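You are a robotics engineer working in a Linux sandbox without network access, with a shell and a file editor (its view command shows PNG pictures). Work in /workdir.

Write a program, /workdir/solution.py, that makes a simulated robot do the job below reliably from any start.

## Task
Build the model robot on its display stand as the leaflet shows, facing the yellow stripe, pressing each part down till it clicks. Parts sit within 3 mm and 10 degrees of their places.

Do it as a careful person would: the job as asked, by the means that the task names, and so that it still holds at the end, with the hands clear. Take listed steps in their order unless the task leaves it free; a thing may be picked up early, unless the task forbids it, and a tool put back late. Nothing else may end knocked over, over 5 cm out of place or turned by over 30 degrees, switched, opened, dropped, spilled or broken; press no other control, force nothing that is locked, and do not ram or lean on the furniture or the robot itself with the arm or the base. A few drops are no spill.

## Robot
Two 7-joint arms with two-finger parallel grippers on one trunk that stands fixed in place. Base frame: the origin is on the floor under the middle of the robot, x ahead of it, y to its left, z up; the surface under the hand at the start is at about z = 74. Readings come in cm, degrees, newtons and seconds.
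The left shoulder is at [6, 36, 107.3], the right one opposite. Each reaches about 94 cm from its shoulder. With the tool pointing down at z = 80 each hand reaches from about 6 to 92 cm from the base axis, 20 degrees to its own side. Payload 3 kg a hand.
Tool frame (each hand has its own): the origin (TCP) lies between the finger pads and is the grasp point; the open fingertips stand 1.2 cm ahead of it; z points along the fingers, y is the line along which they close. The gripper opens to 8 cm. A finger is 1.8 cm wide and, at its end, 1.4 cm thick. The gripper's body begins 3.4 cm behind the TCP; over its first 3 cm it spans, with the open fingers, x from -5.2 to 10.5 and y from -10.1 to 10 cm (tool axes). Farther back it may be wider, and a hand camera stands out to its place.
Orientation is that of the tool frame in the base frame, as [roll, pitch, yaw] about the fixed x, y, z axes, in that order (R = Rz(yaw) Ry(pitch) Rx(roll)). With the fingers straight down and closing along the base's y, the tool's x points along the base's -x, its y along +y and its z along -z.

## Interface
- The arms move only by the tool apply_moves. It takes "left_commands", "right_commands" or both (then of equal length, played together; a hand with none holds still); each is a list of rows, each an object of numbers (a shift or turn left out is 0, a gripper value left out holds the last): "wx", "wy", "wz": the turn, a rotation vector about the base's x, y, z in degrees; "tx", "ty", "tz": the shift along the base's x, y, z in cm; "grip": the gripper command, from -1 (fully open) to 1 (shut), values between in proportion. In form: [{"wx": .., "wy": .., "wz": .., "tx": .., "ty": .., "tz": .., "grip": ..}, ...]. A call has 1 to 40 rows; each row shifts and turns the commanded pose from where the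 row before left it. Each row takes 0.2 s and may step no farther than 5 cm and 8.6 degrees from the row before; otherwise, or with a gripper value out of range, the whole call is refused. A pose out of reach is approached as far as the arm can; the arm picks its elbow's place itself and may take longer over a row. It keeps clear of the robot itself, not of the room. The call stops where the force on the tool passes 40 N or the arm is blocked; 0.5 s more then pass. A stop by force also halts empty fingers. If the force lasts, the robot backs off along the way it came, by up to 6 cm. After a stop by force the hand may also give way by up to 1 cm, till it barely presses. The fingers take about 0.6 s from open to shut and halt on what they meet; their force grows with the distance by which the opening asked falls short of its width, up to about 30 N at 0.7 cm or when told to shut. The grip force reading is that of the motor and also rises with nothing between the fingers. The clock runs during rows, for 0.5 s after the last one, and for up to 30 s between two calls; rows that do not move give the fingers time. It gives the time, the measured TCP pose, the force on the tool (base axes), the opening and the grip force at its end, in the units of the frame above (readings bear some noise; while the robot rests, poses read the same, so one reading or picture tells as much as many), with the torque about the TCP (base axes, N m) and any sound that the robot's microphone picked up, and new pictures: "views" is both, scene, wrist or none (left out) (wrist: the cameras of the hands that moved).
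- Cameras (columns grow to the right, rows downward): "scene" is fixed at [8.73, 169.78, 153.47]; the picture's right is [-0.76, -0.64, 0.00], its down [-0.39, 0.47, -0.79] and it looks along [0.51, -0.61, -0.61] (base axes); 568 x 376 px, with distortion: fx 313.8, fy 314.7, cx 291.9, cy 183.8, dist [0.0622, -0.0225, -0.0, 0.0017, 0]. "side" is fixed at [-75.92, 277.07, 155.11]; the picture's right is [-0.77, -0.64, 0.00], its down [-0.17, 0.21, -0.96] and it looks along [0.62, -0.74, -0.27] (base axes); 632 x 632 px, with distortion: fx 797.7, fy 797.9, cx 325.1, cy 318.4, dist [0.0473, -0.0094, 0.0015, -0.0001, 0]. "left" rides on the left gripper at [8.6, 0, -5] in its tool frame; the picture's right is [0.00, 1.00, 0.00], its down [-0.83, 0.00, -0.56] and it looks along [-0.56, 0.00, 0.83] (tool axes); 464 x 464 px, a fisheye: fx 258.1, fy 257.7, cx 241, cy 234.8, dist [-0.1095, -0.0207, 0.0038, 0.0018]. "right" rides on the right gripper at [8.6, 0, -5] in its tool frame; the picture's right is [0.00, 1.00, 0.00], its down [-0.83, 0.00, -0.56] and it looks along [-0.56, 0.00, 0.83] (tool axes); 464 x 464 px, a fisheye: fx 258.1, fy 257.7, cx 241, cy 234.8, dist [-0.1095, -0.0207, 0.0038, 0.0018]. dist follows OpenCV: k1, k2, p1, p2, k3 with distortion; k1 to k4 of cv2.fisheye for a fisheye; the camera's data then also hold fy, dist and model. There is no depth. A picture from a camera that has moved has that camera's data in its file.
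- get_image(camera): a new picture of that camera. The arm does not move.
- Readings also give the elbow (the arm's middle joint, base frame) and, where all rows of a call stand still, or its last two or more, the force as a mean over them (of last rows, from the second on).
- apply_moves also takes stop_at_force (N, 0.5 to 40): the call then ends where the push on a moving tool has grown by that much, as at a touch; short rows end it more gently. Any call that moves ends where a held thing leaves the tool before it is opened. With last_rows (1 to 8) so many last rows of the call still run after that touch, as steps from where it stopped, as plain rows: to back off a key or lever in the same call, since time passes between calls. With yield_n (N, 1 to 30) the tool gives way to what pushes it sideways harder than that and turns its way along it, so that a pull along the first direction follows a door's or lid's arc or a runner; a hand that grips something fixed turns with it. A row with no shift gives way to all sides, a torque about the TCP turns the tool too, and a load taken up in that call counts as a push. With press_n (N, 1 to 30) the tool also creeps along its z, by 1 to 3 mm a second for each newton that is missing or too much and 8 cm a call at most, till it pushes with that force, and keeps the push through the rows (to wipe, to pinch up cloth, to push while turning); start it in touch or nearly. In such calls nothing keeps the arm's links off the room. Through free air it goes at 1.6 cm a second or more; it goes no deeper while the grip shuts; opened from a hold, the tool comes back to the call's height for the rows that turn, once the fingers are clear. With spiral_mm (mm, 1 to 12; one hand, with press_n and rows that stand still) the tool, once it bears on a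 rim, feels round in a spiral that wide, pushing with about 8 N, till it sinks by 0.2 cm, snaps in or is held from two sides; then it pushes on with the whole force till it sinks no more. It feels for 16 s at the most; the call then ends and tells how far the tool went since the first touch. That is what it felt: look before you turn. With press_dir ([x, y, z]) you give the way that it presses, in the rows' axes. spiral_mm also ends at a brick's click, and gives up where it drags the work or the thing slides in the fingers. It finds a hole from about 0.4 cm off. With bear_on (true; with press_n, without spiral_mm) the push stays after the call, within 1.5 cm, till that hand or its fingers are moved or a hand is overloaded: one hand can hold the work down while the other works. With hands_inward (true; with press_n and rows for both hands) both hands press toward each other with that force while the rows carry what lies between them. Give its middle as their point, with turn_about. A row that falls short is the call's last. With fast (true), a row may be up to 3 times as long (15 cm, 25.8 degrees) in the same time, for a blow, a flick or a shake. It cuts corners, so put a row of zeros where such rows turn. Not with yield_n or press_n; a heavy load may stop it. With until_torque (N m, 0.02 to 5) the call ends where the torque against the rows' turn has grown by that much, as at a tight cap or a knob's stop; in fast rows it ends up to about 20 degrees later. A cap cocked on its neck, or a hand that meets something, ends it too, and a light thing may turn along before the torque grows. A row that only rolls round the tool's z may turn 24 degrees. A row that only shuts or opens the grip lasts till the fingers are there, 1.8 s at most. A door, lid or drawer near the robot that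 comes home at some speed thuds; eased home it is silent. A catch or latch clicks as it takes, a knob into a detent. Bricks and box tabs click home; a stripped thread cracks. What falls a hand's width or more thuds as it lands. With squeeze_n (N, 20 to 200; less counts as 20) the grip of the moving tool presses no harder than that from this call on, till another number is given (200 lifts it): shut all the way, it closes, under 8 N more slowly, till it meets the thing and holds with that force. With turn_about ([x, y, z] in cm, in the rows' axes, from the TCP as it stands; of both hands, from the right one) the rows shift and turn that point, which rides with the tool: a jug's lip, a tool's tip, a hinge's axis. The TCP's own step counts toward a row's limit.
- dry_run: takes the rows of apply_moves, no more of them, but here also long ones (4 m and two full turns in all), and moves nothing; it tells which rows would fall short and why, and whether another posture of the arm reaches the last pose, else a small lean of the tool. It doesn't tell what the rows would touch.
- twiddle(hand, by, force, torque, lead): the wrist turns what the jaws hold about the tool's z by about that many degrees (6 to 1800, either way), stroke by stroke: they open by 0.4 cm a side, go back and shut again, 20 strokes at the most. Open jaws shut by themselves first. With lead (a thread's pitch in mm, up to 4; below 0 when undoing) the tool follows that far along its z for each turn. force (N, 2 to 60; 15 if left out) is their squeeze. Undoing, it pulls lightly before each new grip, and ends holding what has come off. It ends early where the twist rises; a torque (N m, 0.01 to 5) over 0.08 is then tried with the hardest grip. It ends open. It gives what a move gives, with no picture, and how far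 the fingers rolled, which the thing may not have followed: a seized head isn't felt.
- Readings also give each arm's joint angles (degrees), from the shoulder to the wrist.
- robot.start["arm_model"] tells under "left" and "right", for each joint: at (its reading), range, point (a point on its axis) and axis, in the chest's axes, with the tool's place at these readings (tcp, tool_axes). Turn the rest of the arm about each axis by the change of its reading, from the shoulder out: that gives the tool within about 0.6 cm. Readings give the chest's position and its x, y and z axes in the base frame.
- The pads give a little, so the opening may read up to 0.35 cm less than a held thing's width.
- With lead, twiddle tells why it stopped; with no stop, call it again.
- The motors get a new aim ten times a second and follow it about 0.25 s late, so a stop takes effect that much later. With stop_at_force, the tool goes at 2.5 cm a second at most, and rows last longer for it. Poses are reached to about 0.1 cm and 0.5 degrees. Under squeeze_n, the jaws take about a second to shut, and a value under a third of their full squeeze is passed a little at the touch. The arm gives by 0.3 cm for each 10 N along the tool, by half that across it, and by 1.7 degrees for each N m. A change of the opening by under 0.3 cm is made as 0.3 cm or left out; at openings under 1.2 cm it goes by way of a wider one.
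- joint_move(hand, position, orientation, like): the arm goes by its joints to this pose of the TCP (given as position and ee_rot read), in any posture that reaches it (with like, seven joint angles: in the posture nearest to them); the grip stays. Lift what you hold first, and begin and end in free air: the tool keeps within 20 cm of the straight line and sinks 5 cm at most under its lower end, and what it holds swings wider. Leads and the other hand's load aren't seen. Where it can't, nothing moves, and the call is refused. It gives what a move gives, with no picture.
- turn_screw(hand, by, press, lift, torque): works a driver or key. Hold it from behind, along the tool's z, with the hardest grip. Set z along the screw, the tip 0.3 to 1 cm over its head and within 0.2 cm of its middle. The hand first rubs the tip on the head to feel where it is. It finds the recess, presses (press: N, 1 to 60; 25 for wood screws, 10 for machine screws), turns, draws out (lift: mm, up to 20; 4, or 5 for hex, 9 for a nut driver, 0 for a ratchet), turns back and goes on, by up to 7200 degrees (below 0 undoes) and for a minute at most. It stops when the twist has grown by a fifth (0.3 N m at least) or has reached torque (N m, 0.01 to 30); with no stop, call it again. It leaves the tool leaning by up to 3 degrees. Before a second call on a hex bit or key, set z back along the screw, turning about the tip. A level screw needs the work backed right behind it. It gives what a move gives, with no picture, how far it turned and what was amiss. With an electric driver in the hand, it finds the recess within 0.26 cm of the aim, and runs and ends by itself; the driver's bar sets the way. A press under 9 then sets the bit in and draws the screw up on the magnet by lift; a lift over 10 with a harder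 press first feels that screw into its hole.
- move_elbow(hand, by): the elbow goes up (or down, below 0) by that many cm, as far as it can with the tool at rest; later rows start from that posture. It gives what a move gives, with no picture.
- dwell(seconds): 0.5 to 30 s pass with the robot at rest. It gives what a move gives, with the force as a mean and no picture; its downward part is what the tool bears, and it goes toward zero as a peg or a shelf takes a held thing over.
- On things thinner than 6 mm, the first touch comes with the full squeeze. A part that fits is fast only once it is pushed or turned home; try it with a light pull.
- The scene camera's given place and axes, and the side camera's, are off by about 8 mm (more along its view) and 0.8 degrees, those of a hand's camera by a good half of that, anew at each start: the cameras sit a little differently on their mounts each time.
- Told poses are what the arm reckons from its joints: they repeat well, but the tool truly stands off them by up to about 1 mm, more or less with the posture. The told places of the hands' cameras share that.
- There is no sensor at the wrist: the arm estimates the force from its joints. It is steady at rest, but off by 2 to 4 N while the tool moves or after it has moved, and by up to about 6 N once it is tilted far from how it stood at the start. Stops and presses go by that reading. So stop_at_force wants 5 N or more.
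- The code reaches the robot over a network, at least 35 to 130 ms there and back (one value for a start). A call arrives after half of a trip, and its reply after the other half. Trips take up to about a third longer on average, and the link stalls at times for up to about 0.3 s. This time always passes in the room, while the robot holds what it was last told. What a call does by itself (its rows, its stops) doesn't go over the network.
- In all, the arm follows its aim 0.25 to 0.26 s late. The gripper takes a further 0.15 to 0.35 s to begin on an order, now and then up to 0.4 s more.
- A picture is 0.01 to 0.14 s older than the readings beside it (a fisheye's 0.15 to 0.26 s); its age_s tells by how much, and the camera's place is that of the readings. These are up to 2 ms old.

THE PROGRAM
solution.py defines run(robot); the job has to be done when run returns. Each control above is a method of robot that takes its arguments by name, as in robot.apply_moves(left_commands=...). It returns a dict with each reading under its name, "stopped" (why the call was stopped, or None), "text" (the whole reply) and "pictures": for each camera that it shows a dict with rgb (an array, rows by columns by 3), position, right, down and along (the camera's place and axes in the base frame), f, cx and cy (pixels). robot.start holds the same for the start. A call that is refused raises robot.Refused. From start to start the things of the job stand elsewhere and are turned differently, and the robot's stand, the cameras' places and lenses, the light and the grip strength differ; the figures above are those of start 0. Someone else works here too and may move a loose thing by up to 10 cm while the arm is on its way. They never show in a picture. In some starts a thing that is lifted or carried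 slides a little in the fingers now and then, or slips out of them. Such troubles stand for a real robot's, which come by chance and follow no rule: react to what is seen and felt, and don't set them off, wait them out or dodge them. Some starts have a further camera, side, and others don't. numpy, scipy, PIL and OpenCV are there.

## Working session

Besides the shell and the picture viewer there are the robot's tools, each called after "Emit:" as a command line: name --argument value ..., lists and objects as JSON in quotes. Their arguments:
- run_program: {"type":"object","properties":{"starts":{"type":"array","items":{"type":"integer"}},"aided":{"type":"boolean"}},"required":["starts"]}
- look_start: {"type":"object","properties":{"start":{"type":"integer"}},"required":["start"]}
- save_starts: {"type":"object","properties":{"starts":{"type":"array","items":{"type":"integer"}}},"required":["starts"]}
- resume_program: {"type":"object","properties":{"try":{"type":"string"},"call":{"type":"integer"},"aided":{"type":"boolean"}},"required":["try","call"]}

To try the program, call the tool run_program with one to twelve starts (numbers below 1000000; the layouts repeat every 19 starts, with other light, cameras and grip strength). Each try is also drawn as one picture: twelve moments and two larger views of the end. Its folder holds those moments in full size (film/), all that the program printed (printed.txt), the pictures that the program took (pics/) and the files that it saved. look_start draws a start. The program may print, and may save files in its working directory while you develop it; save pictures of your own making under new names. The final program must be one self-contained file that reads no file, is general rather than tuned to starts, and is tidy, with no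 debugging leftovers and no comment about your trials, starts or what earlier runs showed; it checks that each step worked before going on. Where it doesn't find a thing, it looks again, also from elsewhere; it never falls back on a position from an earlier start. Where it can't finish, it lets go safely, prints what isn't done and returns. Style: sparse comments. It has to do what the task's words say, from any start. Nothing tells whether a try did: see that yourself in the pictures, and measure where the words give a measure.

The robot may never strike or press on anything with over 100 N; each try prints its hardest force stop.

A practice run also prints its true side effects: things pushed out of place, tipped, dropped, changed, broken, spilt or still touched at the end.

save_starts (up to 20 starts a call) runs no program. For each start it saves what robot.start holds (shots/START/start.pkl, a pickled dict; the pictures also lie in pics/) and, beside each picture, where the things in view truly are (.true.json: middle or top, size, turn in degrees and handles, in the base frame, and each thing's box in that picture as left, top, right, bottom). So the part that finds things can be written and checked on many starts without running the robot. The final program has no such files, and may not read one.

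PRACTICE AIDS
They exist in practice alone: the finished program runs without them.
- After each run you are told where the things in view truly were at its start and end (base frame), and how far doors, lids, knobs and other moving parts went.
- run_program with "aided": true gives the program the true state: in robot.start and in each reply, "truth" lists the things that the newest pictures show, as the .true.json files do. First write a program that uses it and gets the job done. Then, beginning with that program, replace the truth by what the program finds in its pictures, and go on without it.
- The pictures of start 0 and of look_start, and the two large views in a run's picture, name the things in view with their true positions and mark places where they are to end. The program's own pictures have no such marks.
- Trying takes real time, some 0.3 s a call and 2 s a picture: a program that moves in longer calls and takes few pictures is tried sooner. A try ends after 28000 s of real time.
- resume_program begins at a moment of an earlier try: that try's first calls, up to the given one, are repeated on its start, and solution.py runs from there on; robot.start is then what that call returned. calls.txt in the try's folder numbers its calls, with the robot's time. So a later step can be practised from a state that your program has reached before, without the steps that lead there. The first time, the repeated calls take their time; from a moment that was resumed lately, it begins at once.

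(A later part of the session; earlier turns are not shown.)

```bash
cd /workdir; wc -l src/*.py; ls
```

```text
  125 src/a_geo.py
  166 src/b_shapes.py
  392 src/c_vision.py
  344 src/d_arm.py
  114 src/e_desk.py
  294 src/f_plan.py
  359 src/g_job.py
 1794 total
base.py
build.py
cal1.py
cal2.py
cam.py
d1.py
d10.py
d11.py
d12.py
d13.py
d14.py
d15.py
d16.py
d17.py
d18.py
d19.py
d2.py
d3.py
d4.py
d5.py
d6.py
d7.py
d8.py
d9.py
dev_log.py
dev_survey.py
dimfit.py
dims.py
dv.py
faces.py
init9.py
meas.py
mk.py
model.py
parts.py
pics
poses9.pkl
runs
shots
show.py
solution.py
src
start0
sv.py
t1.py
t_col.py
t_ik.py
tab.py
tr.sh
v
vis.py
x_tail.py
```

```bash
cd /workdir; cat src/a_geo.py src/b_shapes.py
```

```text
"""Builds the model robot on its display stand, part by part as the leaflet shows.

Lengths are in cm. Poses are 4 x 4 matrices. A part's frame has its origin in its socket,
x toward the model's green side, y toward its back and z up.
"""
import itertools
from collections import namedtuple
from functools import lru_cache

import cv2
import numpy as np
from scipy import ndimage
from scipy.spatial import ConvexHull
from scipy.spatial.transform import Rotation

X, Y, Z = np.eye(3)
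HANDS = ('left', 'right')
SIDE = {'left': 1, 'right': -1}
OTHER = {'left': 'right', 'right': 'left'}


class Trouble(Exception):
    """A step did not work out as planned."""


class NoWay(Trouble):
    """A move was not begun because no free way for it was found."""


class Moved(Trouble):
    """The stand is not where it was last seen."""


class Unsure(Trouble):
    """It is not clear how a part sits in the hand."""


class Lost(Trouble):
    """The work cannot go on."""


# ---------------------------------------------------------------- geometry

def norm(v):
    return np.linalg.norm(v, axis=-1)


def unit(v):
    return v / (norm(v)[..., None] + 1e-12)


def frame(R=np.eye(3), p=np.zeros(3)):
    R, p = np.asarray(R, float), np.asarray(p, float)
    T = np.zeros(np.broadcast_shapes(R.shape[:-2], p.shape[:-1]) + (4, 4))
    T[..., :3, :3], T[..., :3, 3], T[..., 3, 3] = R, p, 1
    return T


def shift(p):
    return frame(p=p)


def placed(T, position):
    return frame(T[..., :3, :3], position)


def turn(axis, degrees):
    return frame(Rotation.from_rotvec(np.multiply.outer(np.radians(degrees), axis)).as_matrix())


def twist(x):
    return frame(Rotation.from_rotvec(x[3:6]).as_matrix(), x[:3])


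def untwist(T):
    return np.concatenate([T[..., :3, 3], Rotation.from_matrix(T[..., :3, :3]).as_rotvec()], -1)


def inv(T):
    R = np.swapaxes(T[..., :3, :3], -1, -2)
    return frame(R, -(R @ T[..., :3, 3:])[..., 0])


def apply(T, points):
    moved = points @ np.swapaxes(T[..., :3, :3], -1, -2)
    return moved + (T[:3, 3] if T.ndim == 2 else T[..., None, :3, 3])


def angle(a, b):
    return np.degrees(np.arccos(np.clip((unit(a) * unit(b)).sum(-1), -1, 1)))


def swing(a, b):
    """The least turn that takes direction a to direction b."""
    axis = np.cross(a, b)
    if norm(axis) < 1e-6:
        axis = np.cross(a, X if abs(a[0]) < .9 else Y)
    return turn(unit(axis), angle(a, b))


def heading(T):
    return np.degrees(np.arctan2(T[1, 0], T[0, 0]))


def apart(A, B, point=np.zeros(3)):
    """Distance at a point of the body, and angle, between two of its poses."""
    return norm(apply(A, point) - apply(B, point)), np.degrees(norm(untwist(inv(A) @ B)[3:]))


def lattice(*axes):
    return np.stack(np.meshgrid(*axes, indexing='ij'), -1).reshape(-1, len(axes))


def solve(residual, size, scale, stiffness, rounds=3, pull=None):
    """Robust Gauss-Newton from zero; stiffness weighs the unknowns, or else pull(x)."""
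    pull = pull or (lambda x: x)
    x, steps = np.zeros(size), 1e-5 * np.eye(size)
    for _ in range(rounds):
        r, d = residual(x), pull(x)
        J = np.stack([residual(x + e) - r for e in steps], 1) * 1e5
        K = np.stack([pull(x + e) - d for e in steps], 1) * 1e5
        weight = 1 / (1 + (r / scale) ** 2)
        x = x - np.linalg.solve((J.T * weight) @ J + (K.T * stiffness) @ K + 1e-6 * np.eye(size),
                                J.T @ (weight * r) + K.T @ (stiffness * d))
    return x
from a_geo import *


# ---------------------------------------------------------------- shapes

DARK, GREY, WHITE, ORANGE, RED, GREEN, YELLOW, TEAL, WOOD, BLUE = range(10)
Solid = namedtuple('Solid', 'colour corners rounded')


def block(colour, x0, x1, y0, y1, z0, z1, radius=0.):
    low, high = np.array([x0, y0, z0], float), np.array([x1, y1, z1], float)
    bevel = np.minimum(.586 * radius, .45 * (high - low))
    signs = lattice(*[(-1, 1)] * 3)
    corners = np.vstack([(low + high) / 2 + signs * ((high - low) / 2 - bevel * (1 - e)) for e in np.eye(3)])
    return Solid(colour, np.unique(corners.round(6), axis=0), radius > 0)


def rod(colour, u, v, *rings, axis=2):
    """A round solid through rings of (place along the axis, radius)."""
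    a = np.arange(16) * np.pi / 8
    corners = np.vstack([np.c_[u + r * np.cos(a), v + r * np.sin(a), np.full(16, w)] for w, r in rings])
    return Solid(colour, np.roll(corners, (axis + 1) % 3, 1), True)


def slab(colour, outline, w0, w1, axis=2):
    corners = np.array([(u, v, w) for u, v in outline for w in (w0, w1)], float)
    return Solid(colour, np.roll(corners, (axis + 1) % 3, 1), False)


def peg(x, y, z):
    return block(GREY, x - .33, x + .33, y - .33, y + .33, z, z + .68)


def red_twin(solids):
    return [Solid(RED if s.colour == GREEN else s.colour, s.corners * (-1, 1, 1), s.rounded) for s in solids]


class Shape:
    """A body made of convex solids, with points along its edges."""

    def __init__(self, solids, step=.2):
        self.solids, planes, edges = solids, [], []
        for index, solid in enumerate(solids):
            hull = ConvexHull(solid.corners)
            faces = hull.equations
            planes.append(faces[np.unique(faces.round(4) + 0., axis=0, return_index=True)[1]])
            for face, neighbours in enumerate(hull.neighbors):
                for k, other in enumerate(neighbours):
                    if other > face and faces[face, :3] @ faces[other, :3] < .999:
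                        a, b = solid.corners[np.delete(hull.simplices[face], k)]
                        count = max(1, round(norm(b - a) / step))
                        rest = (*unit(b - a), *faces[face, :3], *faces[other, :3], norm(b - a) / count, index)
                        edges += [(*(a + (b - a) * (i + .5) / count), *rest) for i in range(count)]
        self.points, self.along, self.face_a, self.face_b, rest = np.split(np.array(edges), (3, 6, 9, 12), 1)
        self.length, self.owner = rest[:, 0], rest[:, 1].astype(int)
        self.planes = planes
        self.colours = np.array([s.colour for s in solids])
        self.rounded = np.array([s.rounded for s in solids])
        self.bounds = np.array([np.c_[s.corners.min(0), s.corners.max(0)].ravel() for s in solids])
        self.corners = np.vstack([s.corners for s in solids])
        self.middle = (self.corners.min(0) + self.corners.max(0)) / 2
        self.radius = norm(self.corners - self.middle).max()

    def cast(self, origin, rays):
        """Where the rays first hit, in ray lengths (inf for a miss), which solid, and its normal there."""
        origin = np.broadcast_to(origin, rays.shape)
        depth, which, normal = np.full(len(rays), np.inf), np.zeros(len(rays), int), np.zeros((len(rays), 3))
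        rays = np.where(np.abs(rays) < 1e-9, 1e-9, rays)
        for index, (planes, bounds) in enumerate(zip(self.planes, self.bounds)):
            a, b = (bounds[0::2] - origin) / rays, (bounds[1::2] - origin) / rays
            i = np.flatnonzero(np.minimum(a, b).max(1) < np.minimum(np.maximum(a, b).min(1), depth))
            if len(i):
                slope = rays[i] @ planes[:, :3].T + 1e-12
                t = -(origin[i] @ planes[:, :3].T + planes[:, 3]) / slope
                entry, leave = np.where(slope < 0, t, -np.inf), np.where(slope < 0, np.inf, t).min(1)
                near = entry.max(1)
                hit = (near <= leave) & (near > 0) & (near < depth[i])
                depth[i[hit]], which[i[hit]], normal[i[hit]] = near[hit], index, planes[entry[hit].argmax(1), :3]
        return depth, which, normal

    def outline(self, eye):
        """Edge points seen from the eye: their indices, outward directions, and the colours in and out (-1: none)."""
        rays = self.points - eye
        a, b = (rays * self.face_a).sum(1) < 0, (rays * self.face_b).sum(1) < 0
        i = np.flatnonzero(a != b)
        rays = rays[i]
        out = unit(np.cross(self.along[i], rays))
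        out *= np.sign((out * (self.face_a[i] + self.face_b[i])).sum(1) + 1e-9)[:, None]
        depth, which, _ = self.cast(eye, np.vstack([rays - .015 * out, rays + .01 * out, rays + .08 * out]))
        depth, which = depth.reshape(3, -1), which.reshape(3, -1)
        seen = np.isfinite(depth[0]) & (which[0] == self.owner[i]) & (depth[1] > 1 - .06 / norm(rays))
        beyond = np.where(np.isfinite(depth[2]), self.colours[which[2]], -1)
        return i[seen], out[seen], self.colours[which[0]][seen], beyond[seen]


def plinth(inset, z):
    corners = [(7 - inset, 3.5 - .4 * inset), (4.5 - .4 * inset, 6 - inset)]
    return [(x * a, y * b, z) for x, y in corners for a in (-1, 1) for b in (-1, 1)]


LEG = [block(DARK, -1.38, 1.38, -3, 1.76, 0, 1.2, .12), block(ORANGE, -1.26, 1.26, -1.27, 1.45, 1.2, 4.57, .3),
       block(WHITE, -.87, .87, -.87, 1.07, 4.57, 6.78, .25), peg(0, 0, 6.8),
       block(ORANGE, -1.1, 1.1, -2.92, -1.75, 1.2, 1.36, .1), block(GREEN, -.88, .88, -1.8, -1.25, 3.24, 4.98, .2),
       block(GREEN, 1.25, 1.77, -.6, 1.06, 1.82, 3.8, .15)]
ARM = [block(GREY, -.7, 3.1, -.98, .98, 0, 1.3, .1), peg(2, 0, 1.3), block(WHITE, 1.31, 2.89, -.78, .78, -2.75, 0, .15),
       block(ORANGE, 1.05, 3.15, -3.15, 1.15, -4.55, -2.78, .2), block(GREEN, .97, 3.23, -3.78, -3.13, -4.57, -2.75, .05),
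       block(DARK, 1.25, 2.95, -5.58, -3.82, -4.45, -2.9, .1), peg(2.1, -4.7, -2.9)]
GUARD = [block(GREEN, -1.37, 1.37, -1.47, 1.47, 0, 1.56, .3), block(WHITE, -.9, .9, -1, 1, 1.56, 1.62)]
SOLIDS = {
    'stand': [Solid(DARK, np.array(plinth(.15, -1.4) + plinth(0, -1.22) + plinth(0, -.18) + plinth(.15, 0)), True),
              block(GREEN, 4, 5.2, -.8, .8, 0, .03), block(RED, -5.2, -4, -.8, .8, 0, .03),
              block(YELLOW, -4, 4, -5.5, -4.3, 0, .03), peg(2.1, 0, 0), peg(-2.1, 0, 0)],
    'green leg': LEG, 'red leg': red_twin(LEG),
    'waist': [block(GREY, -3.17, 3.17, -1.38, 1.58, 0, 1.69, .2), peg(0, 0, 1.7),
              block(ORANGE, -.75, .75, -1.76, -1.38, .18, 1.6, .1), block(WHITE, 1.22, 2.78, -1.49, -1.38, .4, 1.4, .05),
              block(WHITE, -2.78, -1.22, -1.49, -1.38, .4, 1.4, .05)],
    'chest': [block(DARK, -1.8, 1.8, -1.4, 1.4, 0, 1.2, .1), block(ORANGE, -2.47, 2.47, -1.87, 1.57, 1.2, 4.37, .35),
              peg(0, 0, 4.4), block(GREEN, 2.47, 4.3, -.89, .89, 1.9, 2.68, .08), peg(3.5, 0, 2.7),
              block(RED, -4.3, -2.47, -.89, .89, 1.9, 2.68, .08), peg(-3.5, 0, 2.7),
              block(GREY, -.88, .88, 1.4, 3.4, .4, 1.2, .08), peg(0, 2.6, 1.2),
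              block(TEAL, -1.2, 1.2, -1.98, -1.87, 2.31, 3.73)],
    'backpack': [block(GREY, -1.87, 1.87, -.9, 1.02, 0, 3.16, .15), block(YELLOW, -.7, .7, 1.02, 1.1, .78, 2.56),
                 rod(DARK, 1.1, .12, (3.16, .58), (4.56, .58)), rod(DARK, -1.1, .12, (3.16, .58), (4.56, .58))],
    'green arm': ARM, 'red arm': red_twin(ARM),
    'head': [block(WHITE, -1.46, 1.46, -1.37, 1.37, 0, 2.57, .25), rod(GREY, 0, 0, (2.57, .3), (3.12, .3)),
             rod(ORANGE, 0, 1.42, (1.46, .6), (1.59, .6), axis=0), rod(ORANGE, 0, 1.42, (-1.59, .6), (-1.46, .6), axis=0),
             block(TEAL, -1.18, 1.18, -1.47, -1.37, 1.12, 1.95)],
    'beacon': [rod(DARK, 0, 0, (0, .8), (.72, .8)), rod(YELLOW, 0, 0, (.72, .78), (1.3, .78), (1.7, .58), (1.97, .25))],
    'green guard': GUARD, 'red guard': red_twin(GUARD),
    'shield': [block(GREY, -.77, .77, -1.1, .7, 0, 1.38, .08),
               slab(WHITE, [(2.97, -1.98), (2.97, 1.98), (-1.55, 1.98), (-3.05, 1), (-3.05, -1), (-1.55, -1.98)], -1.5, -1.1, axis=1)],
    'mallet': [block(DARK, -.68, .68, -.68, .68, 0, 1.38, .08), rod(GREY, 0, 0, (1.38, .32), (4.02, .32)),
               block(YELLOW, -.78, .78, -1.47, 1.47, 4.02, 5.57, .12)],
}
SHAPES = {name: Shape(solids) for name, solids in SOLIDS.items()}

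# The leaflet's order, with each part's socket in the stand's frame.
SEATS = {'green leg': (2.1, 0, 0), 'red leg': (-2.1, 0, 0), 'waist': (0, 0, 6.8), 'chest': (0, 0, 8.5),
         'backpack': (0, 2.6, 9.7), 'green arm': (3.5, 0, 11.2), 'red arm': (-3.5, 0, 11.2), 'head': (0, 0, 12.9),
         'beacon': (0, 0, 15.5), 'green guard': (5.5, 0, 12.5), 'red guard': (-5.5, 0, 12.5),
         'shield': (5.6, -4.7, 8.3), 'mallet': (-5.6, -4.7, 8.3)}


def symmetries(name):
    period = {'beacon': 15, 'mallet': 180, 'green guard': 180, 'red guard': 180}.get(name, 360)
    return turn(Z, np.arange(0, 360, period))


@lru_cache(None)
def rests(name, steadiness):
    """The poses on the plane z = 0, with the middle over the origin, from which a part takes so many degrees to tip."""
    shape = SHAPES[name]
    volumes = [ConvexHull(solid.corners).volume for solid in shape.solids]
    centre = np.average([solid.corners.mean(0) for solid in shape.solids], 0, volumes)
    hull = ConvexHull(shape.corners)
    found = []
    for face in hull.equations[np.argsort(-(hull.equations @ np.r_[centre, 1]))]:
        foot = centre - (face @ np.r_[centre, 1]) * face[:3]
        touching = shape.corners[shape.corners @ face[:3] + face[3] > -.01]
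        T = swing(face[:3], -Z)
        edges = ConvexHull(apply(T, touching)[:, :2]).equations
        steady = np.degrees(np.arctan2(-(edges @ np.r_[apply(T, foot)[:2], 1]).max(), norm(centre - foot)))
        twins = symmetries(name)[:, :3, :3] @ -face[:3]
        if steady > steadiness and all(angle(twins, U[2, :3]).min() > 20 for U in found):
            found.append(shift([*-apply(T, shape.middle)[:2], -face[3]]) @ T)
    return found if name != 'stand' else [shift(1.4 * Z)]
```

```bash
cd /workdir; cat src/c_vision.py
```

```text
from b_shapes import *


# ---------------------------------------------------------------- pictures

# Colour class, then mean and spread of log(R / G), log(B / G) and log(G), each relative to the mat.
PALETTE = np.array([
    (DARK, .26, -.22, -.85, .08, .09, .35), (DARK, .27, -.23, -.3, .05, .05, .25),
    (GREY, .25, -.23, -.3, .06, .06, .27), (GREY, .25, -.22, .25, .045, .05, .25),
    (WHITE, .32, -.35, .35, .045, .05, .27), (WHITE, .3, -.33, .85, .045, .05, .22),
    (ORANGE, .76, -.93, -.37, .07, .19, .3), (ORANGE, .74, -1, .33, .07, .19, .28),
    (RED, 1.15, -.24, -.9, .22, .11, .3), (RED, 1.15, -.31, -.3, .22, .09, .3),
    (GREEN, -.28, -.68, -.3, .18, .13, .3), (GREEN, -.32, -.72, .28, .13, .11, .27),
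    (YELLOW, .45, -1.2, .25, .06, .2, .33), (YELLOW, .42, -1.17, .75, .05, .2, .22), (TEAL, -.6, -.23, -.05, .27, .07, .35),
    (WOOD, .53, -.58, -.26, .045, .06, .3), (WOOD, .48, -.52, .42, .055, .08, .28),
    (BLUE, 0, 0, -.25, .05, .05, .3), (BLUE, 0, 0, .05, .045, .045, .22), (BLUE, .04, -.06, .4, .05, .05, .25)])


def camera_pose(picture):
    u, _, v = np.linalg.svd(np.array([picture[k] for k in ('right', 'down', 'along')], float).T)
    return frame(u @ v, picture['position'])


def bluish(rgb):
    r, g, b = np.moveaxis(rgb, -1, 0)
    return (b > 1.3 * r) & (b > 1.08 * g) & (g > 1.1 * r) & (b > 25)


class View:
    """A hand camera's picture. odds holds, for each pixel, the share of each colour class."""

    def __init__(self, picture, screens=()):
        self.pose = self.told = camera_pose(picture)
        self.focal, self.centre = np.array([picture['f'], picture['fy']]), np.array([picture['cx'], picture['cy']])
        self.bend = np.r_[np.array(picture['dist'], float)[::-1], 1]
        self.rgb = picture['rgb'].astype(np.float32)
        self.screens = list(screens)
        mat = self.rgb[bluish(self.rgb)]
        tone = np.log(cv2.GaussianBlur(self.rgb, (0, 0), .6) + 8)
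        tone -= np.log((np.median(mat, 0) if len(mat) > 3000 else (55, 85, 120)) + np.float32(8))
        self.tone = np.stack([tone[..., 0] - tone[..., 1], tone[..., 2] - tone[..., 1], tone[..., 1]], -1)
        self.odds = np.zeros((BLUE + 1,) + self.rgb.shape[:2], np.float32)
        for colour, *numbers in PALETTE:
            mean, spread = np.float32(numbers).reshape(2, 3)
            self.odds[int(colour)] += (1 + (((self.tone - mean) / spread) ** 2).sum(-1) / 8) ** -5.5 / spread.prod()
        self.odds /= self.odds.sum(0) + .02
        self.odds[[DARK, GREY]] += .3 * self.odds[[GREY, DARK]]

    @property
    def eye(self):
        return self.pose[:3, 3]

    def project(self, points, pose=None):
        pose = self.pose if pose is None else pose
        local = (points - pose[:3, 3]) @ pose[:3, :3]
        radial = norm(local[..., :2]) + 1e-9
        theta = np.arctan2(radial, local[..., 2])
        bent = theta * np.polyval(self.bend, np.minimum(theta ** 2, 2))
        return local[..., :2] * (bent / radial)[..., None] * self.focal + self.centre

    def inside(self, pixels):
        limit = np.array(self.rgb.shape[1::-1]) - 6
        return (norm(pixels - self.centre) < .9 * self.focal[0]) & ((pixels > 5) & (pixels < limit)).all(-1)

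    def sample(self, image, pixels, mode=cv2.INTER_LINEAR):
        flat = pixels.reshape(-1, 2).astype(np.float32)
        padded = np.vstack([flat, np.zeros((512 - len(flat) % 512, 2), np.float32)]).reshape(-1, 512, 2)
        values = cv2.remap(image, padded, None, mode).reshape((-1,) + image.shape[2:])
        return values[:len(flat)].reshape(pixels.shape[:-1] + image.shape[2:])

    def share(self, colours, pixels):
        """The odds of each pixel's own colour class."""
        height, width = self.rgb.shape[:2]
        stacked = np.clip(pixels, 0, (width - 1, height - 1)) + colours[..., None] * (0, height)
        return self.sample(self.odds.reshape(-1, width), stacked)

    def evidence(self, colours, pixels):
        return np.log((self.share(colours, pixels) + .03) / .2)

    def clear(self, points, bodies=()):
        """Which points are in the picture with no hand or given body, as (shape, pose), in front of them."""
        free = self.inside(self.project(points))
        for shape, T in [(s, self.pose @ local) for s, local in self.screens] + list(bodies):
            local = inv(T)
            eye = apply(local, self.eye)
            free[free] = shape.cast(eye, apply(local, points[free]) - eye)[0] > .995
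        return free


# ---------------------------------------------------------------- the mat's grid

def grid_samples():
    along_x = lattice(np.arange(-11, 12, 2), np.arange(-42, 43, 2), [0.])
    along_y = lattice(np.arange(-10, 11, 2), np.arange(-43, 44, 2), [0.])
    along = np.vstack([np.tile(X, (len(along_x), 1)), np.tile(Y, (len(along_y), 1))])
    points = np.vstack([along_x, along_y])
    return np.vstack([points - .4 * along, points + .4 * along]), np.vstack([along, along])


GRID, GRID_ALONG = grid_samples()


def grid_marks(view, mat, reach):
    """Points of the mat's lines, the pixels where the lines are seen near them, and the lines' normals."""
    points, along = apply(mat, GRID), GRID_ALONG @ mat[:3, :3].T
    across, pixels = np.cross(along, Z), view.project(points)
    tangent = (view.project(points + .01 * along) - pixels) * 100
    normal = unit(tangent[:, ::-1] * (1, -1))
    scale = (normal * (view.project(points + .01 * across) - pixels)).sum(1) * 100
    i = np.flatnonzero(view.inside(pixels) & (np.abs(scale) > 5) & (norm(tangent) > 4))
    steps, window, rank = np.arange(-reach - .3, reach + .301, .025), np.arange(25), np.arange(len(i))
    strip = (points[i, None, None] + across[i, None, None] * steps[:, None, None]
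             + along[i, None, None] * np.array([[-.25], [0], [.25]]))
    colour = view.sample(view.rgb, view.project(strip)).mean(2)
    light = ndimage.gaussian_filter1d(colour[..., 1], 2, axis=1)
    ridge = light[:, 12:-12] - np.maximum(light[:, :-24], light[:, 24:])
    j = ridge.argmax(1)
    before, after, height = colour[rank, j], colour[rank, j + 24], ridge[rank, j]
    bump = light[rank[:, None], j[:, None] + window]
    bump = bump - bump[:, :1] - (bump[:, -1:] - bump[:, :1]) * window / 24
    bump = np.maximum(bump - .35 * bump.max(1, keepdims=True), 0)
    offset = steps[j] + .025 * (bump * window).sum(1) / (bump.sum(1) + 1e-6)
    good = (bluish(before) & bluish(after) & (height > .12 * before[:, 1] + 2)
            & (np.abs(before - after)[:, 1] < .6 * height) & (j > 0) & (j < ridge.shape[1] - 1))
    i = i[good]
    return GRID[i], view.project(points[i] + across[i] * offset[good, None]), normal[i]


def misses(view, marks, T, pose=None):
    """Pixels by which the marked points of a body at T miss their lines."""
    return ((view.project(apply(T, marks[0]), pose) - marks[1]) * marks[2]).sum(1)


def pin(view, mat):
    """Corrects the camera's pose by the grid."""
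    start, stiffness = view.pose, np.repeat([60, 1e5], 3)
    for reach in (.45, .25):
        marks = grid_marks(view, mat, reach)
        if len(marks[0]) > 30:
            view.pose = view.pose @ twist(solve(lambda x: misses(view, marks, mat, view.pose @ twist(x)), 6, .5,
                                                stiffness, pull=lambda x: untwist(inv(start) @ view.pose @ twist(x))))


# ---------------------------------------------------------------- fitting shapes

GAMMA = 1.8  # blur acts on the light, not on the pixel values


def edge_marks(view, shape, T, reach, bodies=()):
    """Outline points of a shape, the pixels where edges of fitting colours lie near them, and weighted normals."""
    i, out, inner, outer = shape.outline(apply(inv(T), view.eye))
    points, out = apply(T, shape.points[i]), out @ T[:3, :3].T
    keep = (inner != outer) & view.clear(points + .12 * out, bodies) & view.clear(points - .12 * out, bodies)
    i, points, out, inner, outer = (a[keep] for a in (i, points, out, inner, outer))
    pixels = view.project(points)
    tangent = (view.project(points + .01 * shape.along[i] @ T[:3, :3].T) - pixels) * 100
    span, tangent = shape.length[i] * norm(tangent), unit(tangent)
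    normal = tangent[:, ::-1] * (1, -1)
    normal *= np.sign((normal * (view.project(points + .01 * out) - pixels)).sum(1))[:, None]
    steps, rank = np.arange(-reach - 3, reach + 3.01, .5), np.arange(len(i))
    strip = pixels[:, None] + normal[:, None] * steps[:, None]
    colour = view.sample(view.rgb, strip[:, :, None] + tangent[:, None, None] * [[-1], [0], [1]], cv2.INTER_CUBIC).mean(2)
    light = (np.maximum(colour, 0) + 4) ** GAMMA
    slope = norm(ndimage.gaussian_filter1d(light, 1.2, axis=1, order=1) * light.mean(1, keepdims=True) ** (1 / GAMMA - 1))
    own = view.share(inner[:, None], strip) - (outer >= 0)[:, None] * view.share(outer[:, None], strip)
    drop = np.clip(ndimage.correlate1d(own, np.r_[[.25] * 4, [0] * 5, [-.25] * 4], axis=1), 0, 1)
    peak = (slope >= np.roll(slope, 1, 1)) & (slope >= np.roll(slope, -1, 1))
    merit = peak * slope / (slope + 8) * (drop + .12)
    j = (merit * np.exp(-.4 * (steps / reach) ** 2))[:, 6:-6].argmax(1) + 6
    a, b, c = (slope[rank, j + k] for k in (-1, 0, 1))
    offset = steps[j] + .5 * np.clip(.5 * (a - c) / np.minimum(a - 2 * b + c, -1e-6), -1, 1)
    weight = merit[rank, j] * span / 3
    return shape.points[i], pixels + normal * offset[:, None], normal * np.sqrt(weight)[:, None], span / 3


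def fit(views, shape, T, reaches=(7, 5, 3, 2, 1.5), bodies=(), slack=(1, 1, 1, 20, 20, 20), axes=np.eye(4), anchor=None):
    """Fits a shape's pose to pictures. slack is how far (cm, degrees) it may be off its anchor, in the given axes."""
    anchor = T if anchor is None else anchor
    pivot = placed(axes, apply(anchor, shape.middle))
    stiffness, back = (np.array(slack) * np.repeat([1, np.pi / 180], 3)) ** -2., inv(pivot)
    for reach in reaches:
        marks = [edge_marks(view, shape, T, reach, bodies) for view in views]

        def moved(x):
            return pivot @ twist(x) @ back @ T

        def residual(x):
            pose = moved(x)
            return np.concatenate([misses(view, m, pose) for view, m in zip(views, marks)])

        T = moved(solve(residual, 6, reach / 5, stiffness, 2, lambda x: untwist(back @ moved(x) @ inv(anchor) @ pivot)))
    return T


class Likeness(namedtuple('Likeness', 'quality size')):
    @property
    def score(self):
        return (self.quality - .2) * self.size


def likeness(views, shape, T, bodies=()):
    """How well a shape's colours and edges agree with the pictures. Small solids count for more than their area."""
    count = len(shape.solids)
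    colour, area = np.zeros(count), np.full(count, 1e-6)
    edges = length = 1e-6
    for view in views:
        eye = apply(inv(T), view.eye)
        ticks = np.linspace(-1.05, 1.05, 48) * shape.radius
        spots = apply(placed(swing(Z, eye - shape.middle), shape.middle), lattice(ticks, ticks, [0.]))
        depth, which, _ = shape.cast(eye, spots - eye)
        hit = np.isfinite(depth)
        points = apply(T, eye + (spots - eye)[hit] * depth[hit, None])
        free = view.clear(points, bodies)
        which, cell = which[hit][free], (ticks[1] - ticks[0]) ** 2 / len(views)
        colour += np.bincount(which, view.evidence(shape.colours[which], view.project(points[free])), count) * cell
        area += np.bincount(which, minlength=count) * cell
        marks = edge_marks(view, shape, T, 1.5, bodies)
        weight = norm(marks[2]) ** 2
        edges += (weight * np.exp(-misses(view, marks, T) ** 2 / (weight + 1e-9))).sum()
        length += marks[3].sum()
    size = np.sqrt(area).sum()
    return Likeness((colour / np.sqrt(area)).sum() / size / 3 + edges / length, size)


# ---------------------------------------------------------------- finding things on the desk

CELL, LEVEL, BARE = .3, .4, BLUE + 1


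class Sweep:
    """Evidence for each colour at each place and height over a stretch of the desk, from several pictures."""

    def __init__(self, views, low, high, ground, bodies=(), cell=CELL):
        self.cell = cell
        xs, ys = (np.arange(a - 10, b + 10, cell) for a, b in zip(low, high))
        self.places = lattice(xs, ys, [0.])
        self.places[:, 2] = ground(self.places)
        self.stride = len(ys)
        self.volume = np.zeros((BARE + 1, 20, len(self.places)), np.float32)
        count = np.full(self.volume.shape[1:], .05, np.float32)
        for view in views:
            i = np.flatnonzero(angle(view.eye - self.places, Z) < 58)
            i = i[view.clear(self.places[i] + Z, bodies)]
            weight = np.float32(unit(view.eye - self.places[i])[:, 2] ** 4)
            points = self.places[i] + np.arange(20)[:, None, None] * LEVEL * Z
            pixels = view.project(points)
            for colour in range(WOOD):
                self.volume[colour][:, i] += weight * view.sample(view.odds[colour], pixels)
            count[:, i] += weight
            bare = view.sample(view.odds[WOOD] + view.odds[BLUE], pixels[0])
            self.volume[BARE, 0, i] = np.maximum(self.volume[BARE, 0, i], bare)
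        self.volume[:WOOD] = np.log((self.volume[:WOOD] / count + .04) / .2) - .6 * self.volume[BARE, 0]
        self.volume[BARE] -= 1
        self.within = ((self.places[:, :2] >= low) & (self.places[:, :2] <= high)).all(1)

    def cover(self, things, height):
        """Rules out the places that these boxes take up at a height over the ground."""
        for T, half in zip(*things):
            i = np.flatnonzero(self.within & (norm(self.places - T[:3, 3]) < norm(half) + 1))
            self.within[i[(np.abs(apply(inv(T), self.places[i] + height * Z)) < half).all(1)]] = False

    def guesses(self, name, count):
        """The likeliest distinct poses of a part at rest, spread over its ways to rest."""
        shape, found = SHAPES[name], []
        flat, size = self.volume.ravel(), len(self.places)
        signs = self.volume[np.unique(shape.colours), 2:14].max((0, 1)).reshape(-1, self.stride) > .5
        cells = np.flatnonzero(self.within & ndimage.maximum_filter(signs, int(shape.radius / 2 / self.cell) * 2 + 1).ravel())
        for way, (rest, points, colours, weights) in enumerate(templates(name) if len(cells) else ()):
            for yaw in np.arange(0, 360, 15):
                spot = np.rint(apply(turn(Z, yaw), points) / (self.cell, self.cell, LEVEL)).astype(int)
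                index = (colours * 20 + np.minimum(spot[:, 2], 19)) * size + spot[:, 0] * self.stride + spot[:, 1]
                rough = flat[index[::4] + cells[:, None]] @ weights[::4]
                best = cells[np.argsort(-rough)[:400]]
                scores = flat[index + best[:, None]] @ weights
                for _ in range(3):
                    k = scores.argmax()
                    found.append([scores[k], way, shift(self.places[best[k]]) @ turn(Z, yaw) @ rest])
                    scores[norm(self.places[best] - self.places[best[k]]) < 2.5] = -np.inf
        chosen = []
        while len(chosen) < count and (found := [f for f in found if f[0] > 0]):
            _, way, T = max(found, key=lambda f: f[0])
            chosen.append(T)
            middle = apply(T, shape.middle)
            for f in found:
                near = norm(apply(f[2], shape.middle) - middle) < 1.5
                f[0] *= 0 if near and alike(name, T, f[2], 1.5, 40) else (.93 if near else 1) * (.93 if f[1] == way else 1)
        return chosen


def alike(name, A, B, distance, degrees):
    """Whether two poses of a part are near the same, its symmetry aside."""
    turned = np.degrees(norm(untwist(inv(A) @ B @ symmetries(name))[:, 3:])).min()
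    return turned < degrees and apart(A, B, SHAPES[name].middle)[0] < distance


@lru_cache(None)
def templates(name):
    """For each way a part can rest: its top's points with their colours, and a ring of bare desk round it."""
    found = []
    for rest in rests(name, -5 if name == 'beacon' else 4):
        shape = SHAPES[name]
        step = shape.radius / 11
        ticks = np.arange(-14, 15) * step
        above = lattice(ticks, ticks, [20.])
        depth, which, _ = shape.cast(apply(inv(rest), above), np.tile(-rest[2, :3], (len(above), 1)))
        top = np.isfinite(depth)
        ring = np.abs(ndimage.distance_transform_edt(~top.reshape(29, 29)).ravel() - 2) < .5
        above[:, 2] = np.where(top, 20 - depth, 0)
        keep = top | ring
        colours = np.where(top, shape.colours[which], BARE)[keep]
        found.append((rest, above[keep], colours, np.float32(step / np.sqrt(np.bincount(colours)[colours]))))
    return found


def settled(views, shape, T, bodies=()):
    """The nearest views that show a shape, and its pose fitted to them from a rough guess."""
    middle = apply(T, shape.middle)
    seeing = [view for view in views if view.clear(middle[None], bodies)[0] and angle(view.eye - middle, Z) < 60]
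    seeing = sorted(seeing, key=lambda view: norm(view.eye - middle))[:3]
    if seeing:
        coarse = 200 / norm(seeing[0].eye - middle)
        T = fit(seeing, shape, T, (coarse * .8, coarse * .6, coarse * .4, 3, 2, 1.5), bodies, (1, 1, .3, 12, 12, 20))
    return seeing, T


# ---------------------------------------------------------------- calibration

MAT_TOP, MAT_THICKNESS = 74.8, .8


def spot_stand(views, low, high, shape=SHAPES['stand']):
    """The pose of the stand, with what is built on it, or None."""
    best, least = None, .45
    for T in Sweep(views, low, high, lambda points: MAT_TOP, cell=.6).guesses('stand', 3):
        seeing, T = settled(views, shape, T)
        quality = likeness(seeing, shape, T).quality
        if quality > least:
            best, least = T, quality
    return best


def calibrate_by_stand(views, stands):
    """The camera's place on its mount and the stand's pose, from the stand as each view sees it."""
    corners = SHAPES['stand'].corners
    seen = [view.project(apply(T, corners)) for view, T in zip(views, stands)]
    start = placed(turn(Z, heading(stands[0])), [*np.mean(stands, 0)[:2, 3], MAT_TOP + 1.4])

    def residual(x):
        points = apply(start @ twist(np.r_[x[6:9], 0, 0, x[9]]), corners)
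        return np.concatenate([(view.project(points, view.told @ twist(x[:6])) - pixels).ravel()
                               for view, pixels in zip(views, seen)])

    x = solve(residual, 10, 4, np.array([5, 5, 2, 1e5, 1e5, 1e5, 0, 0, 100, 0]), 8)
    return twist(x[:6]), start @ twist(np.r_[x[6:9], 0, 0, x[9]])


def desk_map(views, places, colours):
    """The mean odds of some colours at places on the desk."""
    total = count = 1e-6
    for view in views:
        weight = view.clear(places) * unit(view.eye - places)[:, 2] ** 4
        total = total + weight * view.sample(view.odds[list(colours)].sum(0), view.project(places))
        count = count + weight
    return total / count * (count > .02)


def find_mat(views, stand):
    xs, ys = np.arange(-32, 28, .2), np.arange(-64, 64, .2)
    places = lattice(xs, ys, [-1.4]) + stand[:3, 3]
    blue = ndimage.binary_opening((desk_map(views, places, [BLUE]) > .5).reshape(len(xs), -1), iterations=2)
    labels, count = ndimage.label(ndimage.binary_closing(blue, iterations=3))
    points = places[labels.ravel() == np.bincount(labels.ravel(), minlength=2)[1:].argmax() + 1]
    if len(points) < 10000:
        raise Trouble('the mat is not in view')
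    centre, size, degrees = cv2.minAreaRect(np.float32(points[:, :2]))
    return placed(turn(Z, (degrees + 45) % 90 - 45), [*centre, stand[2, 3] - 1.4])


def calibrate_by_grid(views, fix, mat):
    """Refines the camera's place on its mount, and the mat's pose as this arm tells it."""
    for reach, stiffness in ((.7, 300), (.5, 30), (.3, 1), (.3, 1)):
        for view in views:
            view.pose = view.told @ fix
        marks = [grid_marks(view, mat, reach) for view in views]

        def residual(x):
            return np.concatenate([misses(view, m, mat @ twist(x[6:]), view.pose @ twist(x[:6]))
                                   for view, m in zip(views, marks)])

        x = solve(residual, 12, 1 + 3 * reach, np.array([1, 1, 1, 1e3, 1e3, 1e3, 0, 0, 10, 1e5, 1e5, 0]) * stiffness)
        fix, mat = fix @ twist(x[:6]), mat @ twist(x[6:])
    return fix, mat
```

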